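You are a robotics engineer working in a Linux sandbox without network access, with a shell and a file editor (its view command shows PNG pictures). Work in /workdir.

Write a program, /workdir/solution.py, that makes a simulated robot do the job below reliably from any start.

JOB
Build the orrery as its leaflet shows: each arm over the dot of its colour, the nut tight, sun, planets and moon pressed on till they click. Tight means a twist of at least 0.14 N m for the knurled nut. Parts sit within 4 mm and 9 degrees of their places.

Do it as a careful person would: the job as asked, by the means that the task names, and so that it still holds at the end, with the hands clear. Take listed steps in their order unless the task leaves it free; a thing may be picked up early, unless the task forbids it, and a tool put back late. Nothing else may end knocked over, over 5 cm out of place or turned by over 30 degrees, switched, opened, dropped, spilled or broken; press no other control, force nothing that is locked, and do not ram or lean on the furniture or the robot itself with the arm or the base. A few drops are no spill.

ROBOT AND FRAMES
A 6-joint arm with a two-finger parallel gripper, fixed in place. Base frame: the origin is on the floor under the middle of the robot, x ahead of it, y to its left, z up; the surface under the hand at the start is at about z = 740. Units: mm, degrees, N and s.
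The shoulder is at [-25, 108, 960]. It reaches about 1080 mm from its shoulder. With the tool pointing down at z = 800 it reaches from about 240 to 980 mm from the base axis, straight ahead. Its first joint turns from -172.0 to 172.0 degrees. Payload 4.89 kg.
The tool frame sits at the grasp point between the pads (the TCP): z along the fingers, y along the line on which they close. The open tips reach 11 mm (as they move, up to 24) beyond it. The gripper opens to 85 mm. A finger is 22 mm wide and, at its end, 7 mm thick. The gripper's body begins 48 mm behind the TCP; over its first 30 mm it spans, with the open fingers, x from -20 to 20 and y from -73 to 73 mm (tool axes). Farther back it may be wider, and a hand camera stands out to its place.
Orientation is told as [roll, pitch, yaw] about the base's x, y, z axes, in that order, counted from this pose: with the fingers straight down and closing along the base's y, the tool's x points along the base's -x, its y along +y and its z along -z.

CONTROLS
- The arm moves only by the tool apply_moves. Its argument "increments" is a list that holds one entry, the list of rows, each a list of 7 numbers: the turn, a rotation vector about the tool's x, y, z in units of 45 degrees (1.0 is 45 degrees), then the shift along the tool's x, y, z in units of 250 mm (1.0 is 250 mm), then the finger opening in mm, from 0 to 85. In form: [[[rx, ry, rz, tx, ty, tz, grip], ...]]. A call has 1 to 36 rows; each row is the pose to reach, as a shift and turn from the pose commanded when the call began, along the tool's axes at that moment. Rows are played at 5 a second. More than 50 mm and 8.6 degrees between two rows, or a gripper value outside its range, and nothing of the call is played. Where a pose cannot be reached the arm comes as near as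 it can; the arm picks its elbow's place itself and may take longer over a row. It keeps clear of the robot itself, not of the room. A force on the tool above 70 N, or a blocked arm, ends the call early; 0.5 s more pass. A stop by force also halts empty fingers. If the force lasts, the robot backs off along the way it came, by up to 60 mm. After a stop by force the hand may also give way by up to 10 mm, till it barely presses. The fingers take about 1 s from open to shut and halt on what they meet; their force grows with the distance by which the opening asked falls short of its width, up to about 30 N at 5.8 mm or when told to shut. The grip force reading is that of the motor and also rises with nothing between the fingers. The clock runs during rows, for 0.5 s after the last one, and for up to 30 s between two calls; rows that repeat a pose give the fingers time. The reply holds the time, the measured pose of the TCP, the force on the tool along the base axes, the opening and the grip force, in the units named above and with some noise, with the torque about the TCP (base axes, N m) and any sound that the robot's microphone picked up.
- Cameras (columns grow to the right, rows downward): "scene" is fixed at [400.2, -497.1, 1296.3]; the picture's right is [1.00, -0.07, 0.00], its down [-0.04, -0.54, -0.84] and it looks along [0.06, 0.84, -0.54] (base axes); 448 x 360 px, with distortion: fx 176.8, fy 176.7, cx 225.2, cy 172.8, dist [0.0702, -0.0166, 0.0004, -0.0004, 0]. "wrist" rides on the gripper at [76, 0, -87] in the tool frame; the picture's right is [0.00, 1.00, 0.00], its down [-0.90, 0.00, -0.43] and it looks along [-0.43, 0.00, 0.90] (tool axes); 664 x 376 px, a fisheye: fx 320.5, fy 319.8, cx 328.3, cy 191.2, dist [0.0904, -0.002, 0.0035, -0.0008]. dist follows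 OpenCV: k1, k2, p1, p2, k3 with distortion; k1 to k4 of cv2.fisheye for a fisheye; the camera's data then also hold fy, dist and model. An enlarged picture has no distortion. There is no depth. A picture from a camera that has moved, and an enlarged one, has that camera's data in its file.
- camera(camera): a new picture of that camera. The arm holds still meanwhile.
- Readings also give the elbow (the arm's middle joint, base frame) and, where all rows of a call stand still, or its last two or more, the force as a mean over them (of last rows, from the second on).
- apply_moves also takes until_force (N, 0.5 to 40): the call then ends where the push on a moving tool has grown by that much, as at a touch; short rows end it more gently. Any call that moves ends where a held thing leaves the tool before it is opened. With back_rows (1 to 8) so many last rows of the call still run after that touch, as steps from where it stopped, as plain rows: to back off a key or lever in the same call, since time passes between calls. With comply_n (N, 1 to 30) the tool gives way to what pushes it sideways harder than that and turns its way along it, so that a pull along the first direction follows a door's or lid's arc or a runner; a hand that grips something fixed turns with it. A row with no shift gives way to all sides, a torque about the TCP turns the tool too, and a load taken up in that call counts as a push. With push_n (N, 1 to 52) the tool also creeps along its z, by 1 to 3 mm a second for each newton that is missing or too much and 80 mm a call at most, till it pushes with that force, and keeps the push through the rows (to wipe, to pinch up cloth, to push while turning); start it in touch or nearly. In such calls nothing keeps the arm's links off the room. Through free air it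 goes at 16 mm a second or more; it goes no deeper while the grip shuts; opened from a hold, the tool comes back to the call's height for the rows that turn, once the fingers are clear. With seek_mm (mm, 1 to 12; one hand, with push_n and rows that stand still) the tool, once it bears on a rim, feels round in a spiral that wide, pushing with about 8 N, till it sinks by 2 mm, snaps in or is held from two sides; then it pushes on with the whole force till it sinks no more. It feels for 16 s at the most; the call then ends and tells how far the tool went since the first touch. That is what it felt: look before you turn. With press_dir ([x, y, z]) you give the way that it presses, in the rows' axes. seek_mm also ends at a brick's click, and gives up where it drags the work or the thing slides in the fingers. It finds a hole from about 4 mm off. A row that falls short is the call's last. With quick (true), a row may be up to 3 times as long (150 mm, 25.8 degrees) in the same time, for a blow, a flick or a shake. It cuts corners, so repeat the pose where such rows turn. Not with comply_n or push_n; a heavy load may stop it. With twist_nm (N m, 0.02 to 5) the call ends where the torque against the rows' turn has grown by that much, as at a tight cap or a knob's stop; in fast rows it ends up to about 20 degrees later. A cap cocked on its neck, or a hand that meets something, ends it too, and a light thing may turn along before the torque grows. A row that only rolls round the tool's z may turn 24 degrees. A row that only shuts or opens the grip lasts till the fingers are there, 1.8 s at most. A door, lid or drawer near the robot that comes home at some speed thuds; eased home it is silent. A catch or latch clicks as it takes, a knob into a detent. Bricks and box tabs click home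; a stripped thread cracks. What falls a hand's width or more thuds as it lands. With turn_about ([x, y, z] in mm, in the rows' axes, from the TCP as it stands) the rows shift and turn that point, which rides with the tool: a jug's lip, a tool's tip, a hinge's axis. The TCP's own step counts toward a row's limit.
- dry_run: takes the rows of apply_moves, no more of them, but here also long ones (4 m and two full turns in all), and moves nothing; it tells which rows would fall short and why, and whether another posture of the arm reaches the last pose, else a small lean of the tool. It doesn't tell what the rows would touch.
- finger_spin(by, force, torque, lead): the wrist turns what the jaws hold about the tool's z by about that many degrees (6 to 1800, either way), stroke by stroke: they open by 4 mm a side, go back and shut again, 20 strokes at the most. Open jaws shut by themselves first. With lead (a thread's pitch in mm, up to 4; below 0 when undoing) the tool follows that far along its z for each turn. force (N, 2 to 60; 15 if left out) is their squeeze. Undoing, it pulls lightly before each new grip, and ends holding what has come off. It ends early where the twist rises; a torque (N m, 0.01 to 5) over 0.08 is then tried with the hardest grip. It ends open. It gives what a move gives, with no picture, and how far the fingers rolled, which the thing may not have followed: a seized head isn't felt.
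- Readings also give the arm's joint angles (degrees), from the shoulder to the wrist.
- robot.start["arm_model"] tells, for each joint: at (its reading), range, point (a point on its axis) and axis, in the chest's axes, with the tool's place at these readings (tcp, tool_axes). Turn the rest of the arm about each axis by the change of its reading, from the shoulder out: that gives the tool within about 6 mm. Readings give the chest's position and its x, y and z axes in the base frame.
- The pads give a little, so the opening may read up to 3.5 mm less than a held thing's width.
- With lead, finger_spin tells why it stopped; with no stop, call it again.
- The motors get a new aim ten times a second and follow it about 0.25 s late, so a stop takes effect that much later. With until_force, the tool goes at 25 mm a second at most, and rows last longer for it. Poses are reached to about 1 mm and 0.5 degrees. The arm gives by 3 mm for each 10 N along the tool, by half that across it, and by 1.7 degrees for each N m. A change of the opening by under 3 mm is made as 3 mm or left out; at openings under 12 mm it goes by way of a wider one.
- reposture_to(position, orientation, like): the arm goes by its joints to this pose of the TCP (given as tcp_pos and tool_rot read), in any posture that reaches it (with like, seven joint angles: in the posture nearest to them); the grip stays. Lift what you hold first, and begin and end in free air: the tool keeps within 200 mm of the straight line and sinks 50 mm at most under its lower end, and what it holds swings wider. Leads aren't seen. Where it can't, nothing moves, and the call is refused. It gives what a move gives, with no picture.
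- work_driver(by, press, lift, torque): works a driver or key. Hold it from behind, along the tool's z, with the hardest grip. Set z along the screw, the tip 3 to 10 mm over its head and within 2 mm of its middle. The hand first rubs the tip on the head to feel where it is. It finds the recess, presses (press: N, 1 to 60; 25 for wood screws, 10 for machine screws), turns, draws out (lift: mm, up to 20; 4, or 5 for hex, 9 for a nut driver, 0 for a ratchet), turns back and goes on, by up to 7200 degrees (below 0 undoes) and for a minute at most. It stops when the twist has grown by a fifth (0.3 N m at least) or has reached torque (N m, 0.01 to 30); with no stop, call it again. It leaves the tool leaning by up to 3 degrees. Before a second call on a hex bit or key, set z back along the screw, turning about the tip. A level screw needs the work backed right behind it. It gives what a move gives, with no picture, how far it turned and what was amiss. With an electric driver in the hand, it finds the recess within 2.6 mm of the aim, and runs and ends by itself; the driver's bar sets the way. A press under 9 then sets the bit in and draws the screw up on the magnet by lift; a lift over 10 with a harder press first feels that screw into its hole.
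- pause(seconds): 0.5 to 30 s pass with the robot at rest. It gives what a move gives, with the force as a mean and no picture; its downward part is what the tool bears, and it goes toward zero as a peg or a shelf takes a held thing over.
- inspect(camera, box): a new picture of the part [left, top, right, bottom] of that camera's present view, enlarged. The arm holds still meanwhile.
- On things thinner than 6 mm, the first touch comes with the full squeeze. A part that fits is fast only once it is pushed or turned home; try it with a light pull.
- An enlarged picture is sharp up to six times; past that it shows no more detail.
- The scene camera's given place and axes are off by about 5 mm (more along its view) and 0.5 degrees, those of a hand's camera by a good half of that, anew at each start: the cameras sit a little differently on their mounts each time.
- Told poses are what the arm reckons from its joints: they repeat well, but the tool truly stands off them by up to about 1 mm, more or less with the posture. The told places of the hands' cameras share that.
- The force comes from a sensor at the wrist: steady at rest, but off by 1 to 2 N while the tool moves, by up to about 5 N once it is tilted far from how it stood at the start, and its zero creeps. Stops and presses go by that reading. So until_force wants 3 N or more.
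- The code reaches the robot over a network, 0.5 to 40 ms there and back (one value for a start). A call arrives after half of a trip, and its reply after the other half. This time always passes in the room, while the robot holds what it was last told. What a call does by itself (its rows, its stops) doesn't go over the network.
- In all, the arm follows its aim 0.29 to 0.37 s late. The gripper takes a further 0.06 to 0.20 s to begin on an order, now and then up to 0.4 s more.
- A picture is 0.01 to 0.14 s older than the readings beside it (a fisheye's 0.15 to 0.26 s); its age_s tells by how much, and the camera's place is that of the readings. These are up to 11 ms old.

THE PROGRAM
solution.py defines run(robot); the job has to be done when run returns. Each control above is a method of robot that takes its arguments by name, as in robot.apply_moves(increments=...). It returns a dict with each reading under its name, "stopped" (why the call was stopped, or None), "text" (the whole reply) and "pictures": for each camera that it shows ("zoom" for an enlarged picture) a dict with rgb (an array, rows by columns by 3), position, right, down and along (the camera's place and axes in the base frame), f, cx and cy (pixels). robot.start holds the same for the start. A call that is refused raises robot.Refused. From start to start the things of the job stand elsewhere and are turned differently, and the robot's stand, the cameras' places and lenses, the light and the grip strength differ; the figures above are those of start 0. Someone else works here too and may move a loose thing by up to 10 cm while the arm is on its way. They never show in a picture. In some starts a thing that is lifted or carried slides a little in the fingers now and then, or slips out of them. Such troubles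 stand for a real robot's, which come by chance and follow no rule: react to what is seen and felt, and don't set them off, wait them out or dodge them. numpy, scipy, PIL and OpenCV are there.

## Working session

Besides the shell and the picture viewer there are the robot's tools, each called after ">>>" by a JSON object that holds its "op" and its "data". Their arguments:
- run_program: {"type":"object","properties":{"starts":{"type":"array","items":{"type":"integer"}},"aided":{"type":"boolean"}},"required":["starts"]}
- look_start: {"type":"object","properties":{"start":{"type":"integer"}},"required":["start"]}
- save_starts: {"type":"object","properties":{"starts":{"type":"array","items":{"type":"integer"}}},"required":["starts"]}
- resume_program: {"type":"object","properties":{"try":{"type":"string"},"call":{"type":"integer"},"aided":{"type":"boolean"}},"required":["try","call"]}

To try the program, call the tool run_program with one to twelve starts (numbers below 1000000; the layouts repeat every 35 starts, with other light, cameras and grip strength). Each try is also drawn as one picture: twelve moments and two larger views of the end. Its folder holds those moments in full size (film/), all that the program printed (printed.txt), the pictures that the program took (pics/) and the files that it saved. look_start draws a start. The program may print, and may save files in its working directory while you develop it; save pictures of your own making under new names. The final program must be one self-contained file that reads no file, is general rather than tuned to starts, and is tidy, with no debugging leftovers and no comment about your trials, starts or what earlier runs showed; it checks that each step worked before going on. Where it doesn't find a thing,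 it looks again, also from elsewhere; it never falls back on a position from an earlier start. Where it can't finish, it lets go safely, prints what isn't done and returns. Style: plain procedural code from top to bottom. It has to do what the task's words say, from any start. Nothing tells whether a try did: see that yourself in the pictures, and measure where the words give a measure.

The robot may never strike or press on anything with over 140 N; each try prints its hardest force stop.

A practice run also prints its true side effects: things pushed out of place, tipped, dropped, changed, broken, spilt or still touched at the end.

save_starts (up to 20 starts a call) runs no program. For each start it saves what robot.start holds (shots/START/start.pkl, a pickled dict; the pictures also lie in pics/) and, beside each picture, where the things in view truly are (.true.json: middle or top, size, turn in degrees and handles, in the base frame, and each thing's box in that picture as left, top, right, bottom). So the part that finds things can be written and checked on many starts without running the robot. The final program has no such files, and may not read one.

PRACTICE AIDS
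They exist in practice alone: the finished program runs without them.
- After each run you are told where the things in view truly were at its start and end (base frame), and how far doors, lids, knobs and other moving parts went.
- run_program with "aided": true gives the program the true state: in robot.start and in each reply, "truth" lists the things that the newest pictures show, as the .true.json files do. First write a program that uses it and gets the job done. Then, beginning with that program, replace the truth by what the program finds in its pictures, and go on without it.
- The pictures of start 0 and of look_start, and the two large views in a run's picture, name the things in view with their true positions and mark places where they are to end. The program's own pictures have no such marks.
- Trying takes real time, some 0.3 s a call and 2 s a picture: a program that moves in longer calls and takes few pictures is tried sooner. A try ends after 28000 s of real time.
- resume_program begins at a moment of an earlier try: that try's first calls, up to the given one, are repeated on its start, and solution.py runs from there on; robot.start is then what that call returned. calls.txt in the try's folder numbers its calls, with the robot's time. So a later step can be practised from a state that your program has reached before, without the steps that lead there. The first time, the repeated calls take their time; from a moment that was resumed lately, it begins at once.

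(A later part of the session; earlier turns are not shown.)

```bash
cd /workdir && ls && wc -l src/*.py && cat src/a_head.py src/b_geom.py src/c_arm.py
```

```text
base.pkl
build.py
cal1.py
collect.py
dev.py
devlog.py
explore1.py
fake.py
lib.py
m1.py
m2.py
m3.py
m4.py
mh.py
mont.py
mot.py
mount.pkl
pics
runs
shots
show.py
solution.py
src
start0
t_base.py
t_col.py
t_det.py
t_hex.py
t_map.py
t_pl.py
t_reach.py
   38 src/a_head.py
   47 src/b_geom.py
  115 src/c_arm.py
   95 src/d_cam.py
  196 src/e_fit.py
   95 src/f_base.py
  144 src/g_parts.py
    9 src/y_begin.py
  739 total
"""Builds the orrery: gear, six arms, nut, then sun, planets and moon.

Lengths are in mm and angles in degrees, in the robot's base frame. A pose of the tool is a
position p and a matrix R whose columns are the tool's axes.
"""
from types import SimpleNamespace as Record

import cv2
import numpy as np
from scipy import ndimage
from scipy.optimize import least_squares, linear_sum_assignment
from scipy.spatial.transform import Rotation

UP = np.array([0.0, 0.0, 1.0])
TOOL_DOWN = np.diag([-1.0, 1.0, -1.0])

TABLE = 740.0
DIAL, SEAT, HEX_TOP, THREAD_TOP = TABLE + 23.0, TABLE + 40.0, TABLE + 125.0, TABLE + 145.0
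DOT_CIRCLE, DOT_RADIUS = 47.0, 8.5
HUB_RADIUS, HOLE_FLATS, BAR_HEIGHT = 13.0, 12.4, 4.0
SLEEVE, PIN_LENGTH = 9.6, 8.5

# The arms in the leaflet's order: how far out their posts stand, and how high they are.
ARMS = {"purple": (142.0, 92.0), "orange": (122.0, 80.0), "red": (102.0, 68.0),
        "blue": (88.0, 56.0), "green": (68.0, 43.0), "black": (52.0, 31.0)}
MOON_POST = 116.0
# The spheres: colour and radius of the ball.
SPHERES = {"black planet": ("black", 7.0), "green planet": ("green", 10.0), "moon": ("white", 6.0),
           "blue planet": ("blue", 10.5), "red planet": ("red", 8.0), "orange planet": ("orange", 15.0),
           "purple planet": ("purple", 11.0), "sun": ("yellow", 18.0)}

state = Record()


class Trouble(Exception):
    """A step that did not work; the text says why."""


# ---------------------------------------------------------------- geometry

def unit(v):
    v = np.asarray(v, float)
    return v / np.maximum(np.linalg.norm(v, axis=-1, keepdims=True), 1e-12)


def length(v):
    return np.linalg.norm(v, axis=-1)


def heading(degrees):
    """The level unit vector(s) at this bearing."""
    a = np.radians(degrees)
    return np.stack([np.cos(a), np.sin(a), np.zeros_like(a)], -1)


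def bearing(v):
    return np.degrees(np.arctan2(v[1], v[0]))


def wrapped(degrees, period=360.0):
    return (degrees + period / 2) % period - period / 2


def turn(axis, degrees):
    return Rotation.from_rotvec(unit(axis) * degrees, degrees=True).as_matrix()


def angle_between(a, b):
    return np.degrees(np.arccos(np.clip(unit(a) @ unit(b), -1, 1)))


def swing(a, b):
    """The smallest rotation that takes direction a to direction b."""
    return turn(np.cross(a, b), angle_between(a, b))


def at_height(p, z):
    return np.array([p[0], p[1], z], float)


def tool_frame(yaw, lean=0.0):
    """Fingers down, the camera looking towards yaw; a positive lean takes the camera up over the tips."""
    return turn(UP, yaw) @ turn([0, 1, 0], lean) @ TOOL_DOWN


# ---------------------------------------------------------------- the arm

def read_arm_model(start):
    """Link lengths and joint ranges of the arm."""
    model = start["arm_model"]
    point = np.array(model["point"]) + start["chest position"]
    side = np.array(model["axis"][1])
    down = np.array(model["tool_axes"])[:, 2]
    wrist = point[6] + down * ((point[5] - point[6]) @ down)

    def flat(v):
        return length(v - side * (v @ side))

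    return Record(origin=point[0], upper=flat(point[3] - point[1]), fore=flat(point[4] - point[3]),
                  knuckle=flat(wrist - point[4]), offset=(wrist - point[0]) @ side,
                  inset=(wrist - point[4]) @ side,
                  hand=length(np.array(model["tcp"]) + start["chest position"] - wrist),
                  ranges=np.array(model["range"])[[0, 1, 3, 4, 5, 6]])


def posture(p, R):
    """Joint angles for a pose, the slack left in reach, and points along the wrist and forearm."""
    arm, z = state.arm, R[:, 2]
    wrist = p - arm.hand * z
    v = wrist - arm.origin
    pan = bearing(v) - np.degrees(np.arcsin(min(1.0, arm.offset / max(length(v[:2]), 1e-6))))
    out, side = heading(pan), heading(pan + 90)
    ahead = unit(np.cross(z, side))
    knuckle = wrist - arm.knuckle * ahead
    far, high = (knuckle - arm.origin) @ out, knuckle[2] - arm.origin[2]
    span = np.hypot(far, high)
    bend = np.arccos(np.clip((span ** 2 - arm.upper ** 2 - arm.fore ** 2) / (2 * arm.upper * arm.fore), -1, 1))
    lift = np.arctan2(far, high) - np.arctan2(arm.fore * np.sin(bend), arm.upper + arm.fore * np.cos(bend))
    pitch = np.degrees(lift + bend - np.arctan2(ahead @ out, ahead[2])) + 90
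    roll = np.degrees(np.arctan2(np.cross(ahead, -R[:, 0]) @ z, -R[:, 0] @ ahead))
    joints = np.array([pan, np.degrees(lift), np.degrees(bend), pitch, angle_between(z, side), roll])
    elbow = arm.origin + arm.upper * (np.sin(lift) * out + np.cos(lift) * UP) + (arm.offset - arm.inset) * side
    return Record(joints=joints, slack=arm.upper + arm.fore - span, ahead=ahead,
                  chain=np.array([wrist, knuckle, knuckle - arm.inset * side, elbow]))


def reachable(p, R, slack=6.0):
    pose = posture(p, R)
    low, high = state.arm.ranges.T
    margin = np.array([3, 3, 3, 3, 3, 2.5])
    return bool(pose.slack > slack and np.all(pose.joints > low + margin)
                and np.all(pose.joints < high - margin) and 18 < pose.joints[4] < 162)


def between(p0, R0, p1, R1, share):
    """A pose on the straight way between two poses, on which the last joint turns evenly."""
    p = p0 + (p1 - p0) * share
    R = turn(np.cross(R0[:, 2], R1[:, 2]), angle_between(R0[:, 2], R1[:, 2]) * share) @ R0
    roll = posture(p0, R0).joints[5] * (1 - share) + posture(p1, R1).joints[5] * share
    return p, turn(R[:, 2], roll - posture(p, R).joints[5]) @ R


def take_readings(reply, asked=None):
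    """Notes a reply, and where the arm now aims: near the asked pose if it got there, else where it stands."""
    state.reply = reply
    state.p = np.array(reply["tcp_pos"], float)
    state.R = Rotation.from_euler("xyz", reply["tool_rot"], degrees=True).as_matrix() @ TOOL_DOWN
    state.width = reply["grip_width"]
    state.force = np.array(reply.get("mean force", reply["ft_force"]), float)
    state.aim = state.p, state.R
    if asked is not None and length(asked[0] - state.p) < 1.6:
        slip = Rotation.from_matrix(state.R @ asked[1].T).as_rotvec()
        state.aim = asked[0] + 0.25 * (state.p - asked[0]), Rotation.from_rotvec(0.4 * slip).as_matrix() @ asked[1]
    return reply


def play(poses, **options):
    """Plays poses, one a row. Tells whether all of them were played."""
    p0, R0 = state.aim
    rows = [[*Rotation.from_matrix(R0.T @ R).as_rotvec(degrees=True) / 45, *R0.T @ (p - p0) / 250, state.grip]
            for p, R in poses]
    if "press_dir" in options:
        options["press_dir"] = (R0.T @ options["press_dir"]).tolist()
    reply = state.robot.apply_moves(increments=[np.array(rows).tolist()], **options)
    done = not reply["stopped"] and "out of reach" not in reply["text"]
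    take_readings(reply, poses[-1] if done and "push_n" not in options and "comply_n" not in options else None)
    return done


def move(p, R=None, step=45.0, rest=1, **options):
    """Goes straight to a pose in rows of at most step mm. Tells whether it went all the way."""
    p, R = np.asarray(p, float), state.aim[1] if R is None else R
    while True:
        count = max(1, int(np.ceil(length(p - state.aim[0]) / step)))
        while True:
            poses = [between(*state.aim, p, R, i / count) for i in range(count + 1)]
            largest = max(Rotation.from_matrix(a[1].T @ b[1]).magnitude() for a, b in zip(poses, poses[1:]))
            if np.degrees(largest) < 8.3:
                break
            count = int(count * np.degrees(largest) / 8.3) + 1
        if count + rest <= 36:
            return play(poses[1:] + poses[-1:] * rest, **options)
        if not play(poses[1:min(count, 35)] + [poses[min(count, 35) - 1]] * 2, **options):
            return False


def stand(rows, **options):
    return play([state.aim] * rows, **options)


def set_grip(width):
    state.grip = float(np.clip(width, 0, 85))
    stand(2)


def tip_reach(width):
    """How far the fingertips stand out beyond the tool's point at this opening."""
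    return np.sqrt(57.5 ** 2 - (width / 2 - 5.5) ** 2) - 33.0
```

```bash
cd /workdir && cat src/d_cam.py src/e_fit.py
```

```text
# ---------------------------------------------------------------- pictures

def as_view(picture):
    """A picture with its camera's place, corrected for how the camera sits on its mount."""
    view = Record(rgb=picture["rgb"], told=picture, centre=np.array([picture["cx"], picture["cy"]]),
                  focal=np.array([picture["f"], picture.get("fy", picture["f"])]),
                  dist=picture.get("dist"), p=state.p, R=state.R, width=state.width)
    remount(view, state.mount)
    return view


def remount(view, mount):
    axes = np.array([view.told["right"], view.told["down"], view.told["along"]], float).T
    view.eye = view.told["position"] + axes @ mount[:3]
    view.axes = axes @ Rotation.from_rotvec(mount[3:], degrees=True).as_matrix()


def fisheye_radius(angle, k):
    return angle * (1 + angle ** 2 * (k[0] + angle ** 2 * (k[1] + angle ** 2 * (k[2] + angle ** 2 * k[3]))))


def project(view, points):
    """Pixels (column, row) of points."""
    v = (points - view.eye) @ view.axes
    if view.dist is None:
        return v[..., :2] / np.maximum(v[..., 2:], 1e-3) * view.focal + view.centre
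    off = np.maximum(length(v[..., :2]), 1e-9)
    radius = fisheye_radius(np.minimum(np.arctan2(off, v[..., 2]), 1.4), view.dist)
    return v[..., :2] * (radius / off)[..., None] * view.focal + view.centre


def rays(view, pixels):
    """Unit directions in which pixels look."""
    flat = (np.asarray(pixels, float) - view.centre) / view.focal
    off = np.maximum(length(flat), 1e-9)
    if view.dist is not None:
        angles = np.linspace(0, 1.4, 400)
        flat = flat * (np.tan(np.interp(off, fisheye_radius(angles, view.dist), angles)) / off)[..., None]
    return unit(np.concatenate([flat, np.ones_like(flat[..., :1])], -1) @ view.axes.T)


def on_level(view, pixels, z):
    """The points at height z that pixels show."""
    d = rays(view, pixels)
    return view.eye + d * ((z - view.eye[2]) / np.minimum(d[..., 2:], -1e-3))


def sample(image, pixels):
    """Image values at pixels, which may lie between whole ones."""
    flat = np.asarray(pixels, np.float32).reshape(-1, 2)
    padded = np.resize(flat, (-(-len(flat) // 1024) * 1024, 2)).reshape(-1, 1024, 2)
    values = cv2.remap(image, padded, None, cv2.INTER_LINEAR, borderMode=cv2.BORDER_REPLICATE)
    return values.reshape(-1, *image.shape[2:])[:len(flat)].reshape(*np.shape(pixels)[:-1], *image.shape[2:])


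def in_picture(view, pixels, margin=0.0):
    size = np.array(view.rgb.shape[1::-1])
    return np.all((pixels >= margin) & (pixels <= size - 1 - margin), -1)


def read_camera(start):
    """The wrist camera's lens and its told place on the tool."""
    view = as_view(start["pictures"]["wrist"])
    return Record(centre=view.centre, focal=view.focal, dist=view.dist, rgb=view.rgb,
                  eye=state.R.T @ (view.eye - state.p), axes=state.R.T @ view.axes)


def camera_at(p, R):
    """The wrist camera as it would stand with the tool at this pose."""
    lens = state.lens
    return Record(centre=lens.centre, focal=lens.focal, dist=lens.dist, rgb=lens.rgb,
                  eye=p + R @ lens.eye, axes=R @ lens.axes)


def wide_view():
    return as_view(state.robot.camera(camera="wrist")["pictures"]["wrist"])


def close_view(point, radius):
    """An enlarged picture of all within radius of a point."""
    camera = camera_at(state.p, state.R)
    half = min(max(camera.focal[0] * radius / length(point - camera.eye), 40), 185)
    size = np.array(camera.rgb.shape[1::-1])
    middle = np.clip(project(camera, point), half, size - half)
    box = [int(round(v)) for v in (*(middle - half), *(middle + half))]
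    return as_view(state.robot.inspect(camera="wrist", box=box)["pictures"]["zoom"])


def viewing_pose(point, distance, yaw, lean, raised=0.0):
    """The pose from which the camera sees point, raised by so many degrees from the picture's middle."""
    R = tool_frame(yaw, lean)
    sight = state.lens.axes @ [0, -np.sin(np.radians(raised)), np.cos(np.radians(raised))]
    return point - R @ (state.lens.eye + sight * distance), R


# ---------------------------------------------------------------- fitting outlines to pictures
# An outline is an array of rows [x, y, z, tx, ty, tz, shown]: points on an edge, its direction there,
# and 0 where the thing itself hides the point.

def across(axis):
    """Two unit vectors square to axis and to each other."""
    first = unit(np.cross(axis, [0.31, 0.93, 0.17]))
    return first, np.cross(unit(axis), first)


def circle(centre, radius, axis=UP, count=40):
    u, v = across(axis)
    a = np.linspace(0, 2 * np.pi, count, endpoint=False)[:, None]
    return np.hstack([centre + radius * (np.cos(a) * u + np.sin(a) * v), np.cos(a) * v - np.sin(a) * u, np.ones_like(a)])


def line(a, b, count=8):
    return np.hstack([np.linspace(a, b, count), np.tile([*unit(np.subtract(b, a)), 1.0], (count, 1))])


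def hexagon(centre, flats, count=5):
    corners = centre + heading(30 + 60.0 * np.arange(7)) * flats / np.sqrt(3)
    return np.vstack([line(a + (b - a) * 0.15, a + (b - a) * 0.85, count) for a, b in zip(corners, corners[1:])])


def placed(outline, at, axes):
    return np.hstack([outline[:, :3] @ axes.T + at, outline[:, 3:6] @ axes.T, outline[:, 6:]])


def ball_rim(centre, radius, eye, count=48):
    back = radius / length(eye - centre)
    return circle(centre + (eye - centre) * back ** 2, radius * np.sqrt(1 - back ** 2), eye - centre, count)


def rod_sides(a, b, radius, eye, count=8):
    side = unit(np.cross(b - a, eye - a)) * radius
    return np.vstack([line(a + side, b + side, count), line(a - side, b - side, count)])


def colours(view):
    """The picture in Lab, lightly smoothed."""
    if not hasattr(view, "lab"):
        view.lab = cv2.cvtColor(cv2.GaussianBlur(view.rgb.astype(np.float32) / 255, (0, 0), 1.0), cv2.COLOR_RGB2Lab)
    return view.lab


def outline_pixels(view, outline):
    """Where an outline falls in a picture, and its normals there."""
    pixels = project(view, outline[..., :3])
    along = unit(project(view, outline[..., :3] + 0.05 * outline[..., 3:6]) - pixels)
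    return pixels, along[..., ::-1] * [1, -1]


def usable(view, outline, pixels):
    return (outline[..., 6] > 0) & shown(view, pixels)


def edge_score(view, outline, spread=1.5):
    """How well outlines (the last two axes) lie on edges of the picture, from 0 to 1."""
    lab = colours(view)
    pixels, normals = outline_pixels(view, outline)
    over = length(sample(lab, pixels + spread * normals) - sample(lab, pixels - spread * normals))
    sideways = spread * normals[..., ::-1] * [1, -1]
    along = length(sample(lab, pixels + sideways) - sample(lab, pixels - sideways))
    strength = np.maximum(over - along - 0.5, 0)
    seen = usable(view, outline, pixels)
    return (seen * strength / (strength + 4)).sum(-1) / np.maximum(seen.sum(-1), 0.5 * outline[..., 6].sum(-1) + 1)


def best_shift(view, outline, reach, step=0.5):
    """The level shift of at most reach that lays an outline best on the picture's edges, and its score."""
    grid = np.mgrid[-reach:reach + 1e-6:step, -reach:reach + 1e-6:step].reshape(2, -1).T
    shifts = np.pad(grid[length(grid) <= reach], ((0, 0), (0, 5)))
    spread = max(1.5, 0.7 * step * view.focal[0] / length(outline[0, :3] - view.eye))
    scores = edge_score(view, outline + shifts[:, None], spread)
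    return shifts[scores.argmax(), :3], scores.max()


def find_edges(view, outline, reach):
    """For each point of an outline, the clearest edge within reach (mm) along its normal."""
    pixels, normals = outline_pixels(view, outline)
    scale = length(outline[:, :3] - view.eye).mean() / view.focal[0]
    steps = np.linspace(-1, 1, 25) * max(reach / scale, 2.5)
    places = pixels[:, None] + normals[:, None] * steps[:, None]
    lab = colours(view)
    slope = length(sample(lab, places + normals[:, None]) - sample(lab, places - normals[:, None]))
    peaks = (slope[:, 1:-1] >= slope[:, :-2]) & (slope[:, 1:-1] > slope[:, 2:])
    merit = peaks * np.sqrt(slope[:, 1:-1]) * (1 - 0.6 * np.linspace(-1, 1, 23) ** 2)
    best, rows = merit.argmax(1) + 1, np.arange(len(pixels))
    before, peak, after = (slope[rows, best + i] for i in (-1, 0, 1))
    offset = steps[best] + (steps[1] - steps[0]) * np.clip(0.5 * (after - before) / (2 * peak - before - after + 1e-6), -1, 1)
    weight = (merit.max(1) > 0) * usable(view, outline, pixels) * np.clip((peak - 1.2) / 4, 0, 1)
    return Record(pixels=pixels + normals * offset[:, None], normals=normals, weight=weight, scale=scale,
                  seen=usable(view, outline, pixels))


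def fit_outline(views, outline_of, guess, reaches=(1.2, 0.6, 0.4), doubt=5.0):
    """Moves the parameters of outline_of(parameters, view) till it lies on the pictures' edges.

    doubt tells how far each parameter may be from the guess. Gives the parameters and the share
    of the outline that then lies on an edge.
    """
    guess = values = np.array(guess, float)
    for reach in reaches:
        found = [find_edges(view, outline_of(values, view), reach) for view in views]

        def gaps(x):
            return [((project(view, outline_of(x, view)[:, :3]) - edges.pixels) * edges.normals).sum(1) * edges.scale
                    for view, edges in zip(views, found)]

        weight = np.concatenate([edges.weight for edges in found])
        values = least_squares(lambda x: np.r_[np.concatenate(gaps(x)) * weight, 0.15 * (x - guess) / doubt],
                               values, loss="cauchy", f_scale=0.3 * reach, max_nfev=12).x
    seen = np.concatenate([edges.seen for edges in found])
    near = np.abs(np.concatenate(gaps(values))) < max(0.25, 0.8 * found[0].scale)
    return values, (near & (weight > 0.25)).sum() / max(seen.sum(), 0.3 * len(seen))


def hand_boxes(width):
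    """The hand as boxes in its own axes, for the finger on the +y side and the middle: (low, high) corners."""
    half, tip = width / 2, tip_reach(width)
    return [([-11, half, tip - 38], [11, half + 7.5, tip]),
            ([-11, half + 7, tip - 38], [11, half + 12, tip - 14]),
            ([-14, half - 1, tip - 52], [14, half + 30, tip - 36]),
            ([-20, min(half, 8), -80], [20, half + 16, tip - 50 if width < 30 else -48]),
            ([-20, half - 2, -50], [20, half + 16, tip - 38])]


def finger_mask(view):
    """Where the fingers are in a picture."""
    if not hasattr(view, "fingers"):
        view.fingers = np.zeros(view.rgb.shape[:2], np.uint8)
        for mirror in ([1, 1, 1], [1, -1, 1]):
            for low, high in hand_boxes(view.width):
                corners = np.array(np.meshgrid(*zip(np.array(low) - 0.7, np.array(high) + 0.7))).reshape(3, -1).T
                pixels = project(view, view.p + (corners * mirror) @ view.R.T)
                cv2.fillConvexPoly(view.fingers, cv2.convexHull(np.clip(pixels, -9000, 9000).astype(np.int32)), 1)
    return view.fingers


def shown(view, pixels, margin=3):
    """Which pixels lie in the picture and clear of the fingers."""
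    return in_picture(view, pixels, margin) & (sample(finger_mask(view), pixels) == 0)


def level_grid(corner, count, step, z):
    """Points of a square grid; x grows along a row and y from row to row."""
    y, x = np.mgrid[:count, :count] * step
    return np.stack([x + corner[0], y + corner[1], np.full(x.shape, float(z))], -1)


def disc(radius):
    size = 2 * int(round(radius)) + 1
    return cv2.getStructuringElement(cv2.MORPH_ELLIPSE, (size, size))


def from_above(view, image, grid):
    """An image of the view laid out on a level grid, and which points of the grid the view shows."""
    pixels = project(view, grid).astype(np.float32)
    blur = 0.45 * length(grid[0, 1] - grid[0, 0]) * view.focal[0] / (view.eye[2] - grid[0, 0, 2])
    if blur > 1:
        image = cv2.GaussianBlur(image, (0, 0), blur)
    free = cv2.remap(1 - finger_mask(view), pixels, None, cv2.INTER_NEAREST)
    return cv2.remap(image, pixels, None, cv2.INTER_LINEAR, borderMode=cv2.BORDER_REPLICATE), free.astype(np.float32)


def outline_maps(views, grid, outlines):
    """For each flat outline, how well the views show it about each point of a level grid."""
    step = length(grid[0, 1] - grid[0, 0])
    edges, count = 0, 0
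    for view in views:
        lab, free = from_above(view, colours(view), grid)
        dx, dy = cv2.Sobel(lab, -1, 1, 0) / 4, cv2.Sobel(lab, -1, 0, 1) / 4
        power = (dx ** 2 + dy ** 2).sum(-1)
        free = cv2.erode(free, disc(2))
        edges = edges + np.dstack([(dx ** 2 - dy ** 2).sum(-1), (2 * dx * dy).sum(-1)]) * (free / (power + 150))[..., None]
        count = count + free
    edges = edges / np.maximum(count, 1)[..., None]
    maps = []
    for outline in outlines:
        half = int(np.abs(outline[:, :2]).max() / step) + 2
        kernel = np.zeros((2 * half + 1, 2 * half + 1, 2), np.float32)
        column, row = (outline[:, :2] / step + half).round().astype(int).T
        tx, ty = outline[:, 3:5].T
        np.add.at(kernel, (row, column), np.stack([ty ** 2 - tx ** 2, -2 * tx * ty], -1) / len(outline))
        maps.append(sum(cv2.filter2D(edges[..., i], -1, kernel[..., i]) for i in (0, 1)))
    return np.array(maps)


def peaks(scores, grid, count, least):
    """The best points of a map, with their scores."""
    rows, columns = np.nonzero((scores >= cv2.dilate(scores, disc(7))) & (scores > least))
    best = np.argsort(-scores[rows, columns])[:count]
    return [(grid[rows[i], columns[i]], scores[rows[i], columns[i]]) for i in best]
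```

```bash
cd /workdir && cat src/f_base.py src/g_parts.py src/y_begin.py
```

```text
# ---------------------------------------------------------------- colours

HUES = {"red": (-10, 20, 0.5), "purple": (52, 30, 0.22), "blue": (128, 32, 0.18), "green": (-140, 27, 0.28),
        "orange": (-51, 15, 0.6), "yellow": (-84, 15, 0.65), "brass": (-72, 32, 0.45)}
WHITE_TINT = np.array([-0.25, 0.2])


def log_colours(view):
    logs = np.log(cv2.GaussianBlur(view.rgb.astype(np.float32), (0, 0), 0.8) + 6)
    return np.dstack([logs[..., 0] - logs[..., 1], logs[..., 2] - logs[..., 1], logs.mean(-1)])


def tints(view):
    """For each pixel: how much redder, bluer and brighter it is than the table (logarithms)."""
    if not hasattr(view, "tint"):
        view.tint = log_colours(view) - state.wood
        wood = (length(view.tint[..., :2]) < 0.05) & (np.abs(view.tint[..., 2]) < 0.6)
        if wood.mean() > 0.12:
            view.tint[..., 2] -= np.median(view.tint[wood, 2])
    return view.tint


def likeness(tint, colour):
    """How much tints look like a colour, from 0 to 1."""
    off = tint[..., :2] - WHITE_TINT
    if colour in ("black", "white"):
        shade = -0.35 - tint[..., 2] if colour == "black" else tint[..., 2] - 0.3
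        return (np.clip(shade / 0.25, 0, 1) * np.clip((0.42 - length(off)) / 0.12, 0, 1)).astype(np.float32)
    hue, spread, least = HUES[colour]
    wrong = np.abs(wrapped(np.degrees(np.arctan2(off[..., 1], off[..., 0])) - hue))
    return (np.clip((length(off) - least) / 0.15, 0, 1) * np.clip((spread - wrong) / 8, 0, 1)).astype(np.float32)


def tints_at(views, points):
    """The tints of points in all views that show them."""
    return np.vstack([sample(tints(view), pixels)[shown(view, pixels)]
                      for view in views for pixels in [project(view, points)]])


def colour_costs(samples):
    """For each colour of the arms, how badly it fits tints that glare may have paled."""
    off = np.median(samples[:, :2], 0) - WHITE_TINT
    return np.array([length(off) * 2.5 if colour == "black"
                     else abs(wrapped(bearing(off) - HUES[colour][0])) / 25 + 4 * max(0.0, HUES[colour][2] - length(off))
                     for colour in ARMS])


# ---------------------------------------------------------------- the base and the camera's mount

def dial_outline(place, view=None):
    """The six dots of a dial at place = (x, y, yaw)."""
    return np.vstack([circle(at_height(place, DIAL) + heading(place[2] + 60 * k) * DOT_CIRCLE, DOT_RADIUS, count=24)
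                      for k in range(6)])


def fit_dial(view, place, reach):
    shift, _ = best_shift(view, dial_outline(place), reach, 1.0)
    return fit_outline([view], dial_outline, [*(place[:2] + shift[:2]), place[2]], (2.0, 1.0, 0.6), doubt=10.0)


def spot_dial(view, middle, radius):
    """The place of the dial within radius of middle, if the view shows it."""
    grid = level_grid(middle[:2] - radius, int(radius / 0.75), 1.5, DIAL)
    yaws = np.arange(0.0, 60.0, 4.0)
    maps = outline_maps([view], grid, [dial_outline([0, 0, yaw]) for yaw in yaws])
    for point, _ in peaks(maps.max(0), grid, 3, 0.15):
        column, row = ((point - grid[0, 0])[:2] / 1.5).round().astype(int)
        place, quality = fit_dial(view, np.r_[point[:2], yaws[maps[:, row, column].argmax()]], 2)
        if quality > 0.55:
            return place
    return None


def read_dots(views, place):
    """The bearing of each colour's dot, counted from the dial's yaw."""
    costs = [colour_costs(tints_at(views, circle(at_height(place, DIAL) + heading(place[2] + 60 * k) * DOT_CIRCLE,
                                                 5.0, count=12)[:, :3])) for k in range(6)]
    return {list(ARMS)[colour]: 60.0 * k for k, colour in zip(*linear_sum_assignment(costs))}


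def fit_mount(views, places):
    """How the camera sits on its mount, from views of the dial from several sides."""
    found = [find_edges(view, dial_outline(place), 0.6) for view, place in zip(views, places)]

    def gaps(x):
        outline = dial_outline(x[:3])[:, :3]
        for view in views:
            remount(view, x[3:])
        return np.concatenate([((project(view, outline) - edges.pixels) * edges.normals).sum(1) * edges.scale * edges.weight
                               for view, edges in zip(views, found)] + [x[3:6] / 30, x[6:] / 3])

    fit = least_squares(gaps, np.r_[places[-1], state.mount], loss="soft_l1", f_scale=0.2)
    return fit.x[:3], fit.x[3:], np.sqrt(np.mean(gaps(fit.x) ** 2))


# ---------------------------------------------------------------- the parts
# A ring (gear, arm, nut) is at the middle of its underside, a sphere at the middle of its ball.
# Its axes have z upwards as it is mounted, and x along an arm's bar or towards a flat of the hole.

def make_parts():
    rings = [Record(name="gear", kind="gear", radius=27.0, height=10.0)]
    rings += [Record(name=colour + " arm", kind="arm", radius=HUB_RADIUS, height=12.0, colour=colour, reach=reach, post=post)
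              for colour, (reach, post) in ARMS.items()]
    rings += [Record(name="nut", kind="nut", radius=13.5, height=12.0)]
    for i, ring in enumerate(rings):
        ring.seat = SEAT + sum(below.height for below in rings[:i])
    spheres = [Record(name=name, kind="sphere", colour=colour, radius=radius, stem=radius + SLEEVE,
                      sleeve=8.0 if name == "sun" else 6.0, brim=20.0 if colour == "purple" else 0.0)
               for name, (colour, radius) in SPHERES.items()]
    for part in rings + spheres:
        part.at, part.axes, part.mounted = None, np.eye(3), False
    return {part.name: part for part in rings + spheres}


def tilt_of(part):
    return angle_between(part.axes[:, 2], UP)


def top_outline(part):
    """The edges of a ring's upper face, in its own axes."""
    top = UP * part.height
    if part.kind == "nut":
        return np.vstack([circle(top, 12.5), circle(top, 3.3, count=24)])
    return np.vstack([circle(top, HUB_RADIUS), hexagon(top, HOLE_FLATS)])


def bar_outline(part, far):
    return np.vstack([line([17, side, BAR_HEIGHT], [far, side, BAR_HEIGHT], 10) for side in (-4, 4)])


def sphere_outline(part, at, axis, eye):
    """The ball's rim (48 points), then the edges of the sleeve and of the planet's ring, as seen from eye."""
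    end = at - axis * part.stem
    mouth = np.vstack([circle(end, part.sleeve, axis, 20), circle(end, part.sleeve - 4, axis, 8)])
    if (eye - end) @ axis > 0:
        mouth[:, 6] = (mouth[:, :3] - end) @ (eye - end) > 0
        mouth[20:, 6] = 0
    outline = np.vstack([ball_rim(at, part.radius, eye), mouth,
                         rod_sides(end + axis * 0.7, end + axis * 8, part.sleeve, eye)])
    if part.brim:
        face = axis * np.sign((eye - at) @ axis) * 0.8
        crossing = eye + (outline[:, :3] - eye) * (((at - eye) @ axis) / ((outline[:, :3] - eye) @ axis))[:, None]
        outline[((outline[:, :3] - at) @ face < 0) & (length(crossing - at) < part.brim + 0.5), 6] = 0
        outline = np.vstack([outline, circle(at + face, part.brim, axis, 48)])
    sight = unit(outline[48:, :3] - eye)
    behind = (length(np.cross(sight, at - eye)) < part.radius + 0.4) & (length(outline[48:, :3] - eye) > length(at - eye))
    outline[48:][behind, 6] = 0
    return outline


def part_outline(part, at, axes, eye):
    if part.kind == "sphere":
        return sphere_outline(part, at, axes[:, 2], eye)
    return placed(top_outline(part), at, axes)


def fit_part(views, part, at, axes, doubt, reaches=(1.5, 0.9, 0.5, 0.35), frame=np.eye(3)):
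    """Fits a part's pose to pictures. doubt is for three shifts and three turns in the given frame."""
    def pose(x):
        return at + frame @ x[:3], Rotation.from_rotvec(frame @ x[3:], degrees=True).as_matrix() @ axes

    x, quality = fit_outline(views, lambda x, view: part_outline(part, *pose(x), view.eye), np.zeros(6), reaches,
                             np.array(doubt))
    return *pose(x), quality


def arm_direction(views, part, at):
    """The bearing at which the views show this arm's bar leaving a hub at this place, and how clearly."""
    shape = np.vstack([bar_outline(part, part.reach - 13), circle([part.reach, 0, 5.0], 11.0, count=14)])
    yaws = np.arange(0.0, 360.0, 1.0)
    outlines = np.array([placed(shape, at, turn(UP, yaw)) for yaw in yaws])
    scores = np.array([edge_score(view, outlines, max(1.5, view.focal[0] / 350)) for view in views])
    scores = np.sort(scores, 0)[-3:].mean(0)
    yaw = yaws[scores.argmax()]
    paint = tints_at(views, at + UP * BAR_HEIGHT + heading(yaw) * np.linspace(20, part.reach - 15, 12)[:, None])
    costs = colour_costs(paint) if len(paint) else np.full(6, 9.0)
    return yaw, scores.max() * (list(ARMS)[costs.argmin()] == part.colour)


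def look_alikes(part):
    """Places on other parts and on the dial that could be taken for this part."""
    places = []
    for other in state.parts.values():
        if other is not part and other.at is not None and other.kind != "sphere":
            spots = [0] + ([other.reach] + [MOON_POST] * (other.colour == "blue") if other.kind == "arm" else [])
            places += [other.at + other.axes[:, 0] * out for out in spots
                       if part.kind != "sphere" or other.kind == "arm"]
    if part.kind == "sphere" and part.colour in state.dots:
        places.append(dot_place(part.colour))
    if part.colour == "yellow" if part.kind == "sphere" else True:
        places.append(at_height(state.base, DIAL))
    return np.array([place[:2] for place in places] + [[1e6, 1e6]])


def dot_place(colour):
    return at_height(state.base, DIAL) + heading(state.base[2] + state.dots[colour]) * DOT_CIRCLE


def ball_map(views, grid, part):
    """How much each point of a grid looks like the middle of the part's ball."""
    step = length(grid[0, 1] - grid[0, 0])
    half = int((1.25 * part.radius + 5) / step)
    out = length(np.mgrid[-half:half + 1, -half:half + 1].T) * step
    inner, outer = out < part.radius - 1, (out > 1.25 * part.radius + 1) & (out < half * step)
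    kernel = (inner / inner.sum() - 1.3 * outer / outer.sum()).astype(np.float32)
    total, count = 0, 0
    for view in views:
        like, free = from_above(view, likeness(tints(view), part.colour), grid)
        free = cv2.erode(free, disc(0.7 * part.radius / step))
        total, count = total + free * cv2.filter2D(like, -1, kernel), count + free
    return total / (count + 0.3)


def sightings(views, part, middle, radius):
    """Places within about radius of middle where the views may show a part, the likeliest first."""
    def grid_at(z, step):
        return level_grid(middle[:2] - radius, int(2 * radius / step), step, z)

    found = []
    if part.kind == "sphere":
        for z in TABLE + 0.9 * part.radius + np.array([0, 11, 23]):
            grid = grid_at(z, 1.0 if radius < 200 else 2.0)
            found += [(at, score, 0.0) for at, score in peaks(ball_map(views, grid, part), grid, 8, 0.2)]
    else:
        grid = grid_at(TABLE + part.height, 1.0)
        outer, inner = {"gear": (26.0, 6.5), "arm": (HUB_RADIUS, 6.5), "nut": (12.7, 3.3)}[part.kind]
        maps = outline_maps(views, grid, [circle(np.zeros(3), r, count=64) for r in (outer, inner)])
        for at, score in peaks(np.sqrt(np.maximum(maps, 0.02).prod(0)), grid, 14, 0.17):
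            at = at_height(at, TABLE)
            yaw, clear = arm_direction(views, part, at) if part.kind == "arm" else (0.0, 1.0)
            found += [(at, score * clear, yaw)] * bool(clear > 0.25)
    taken, best = look_alikes(part), []
    for at, score, yaw in sorted(found, key=lambda sighting: -sighting[1]):
        if length(taken - at[:2]).min() > 11:
            best.append(Record(at=at, yaw=yaw, score=score))
            taken = np.vstack([taken, at[:2]])
    return best


def begin(robot):
    state.robot = robot
    state.mount = np.zeros(6)
    take_readings(robot.start)
    state.grip = min(85.0, state.width)
    state.arm = read_arm_model(robot.start)
    state.lens = read_camera(robot.start)
```

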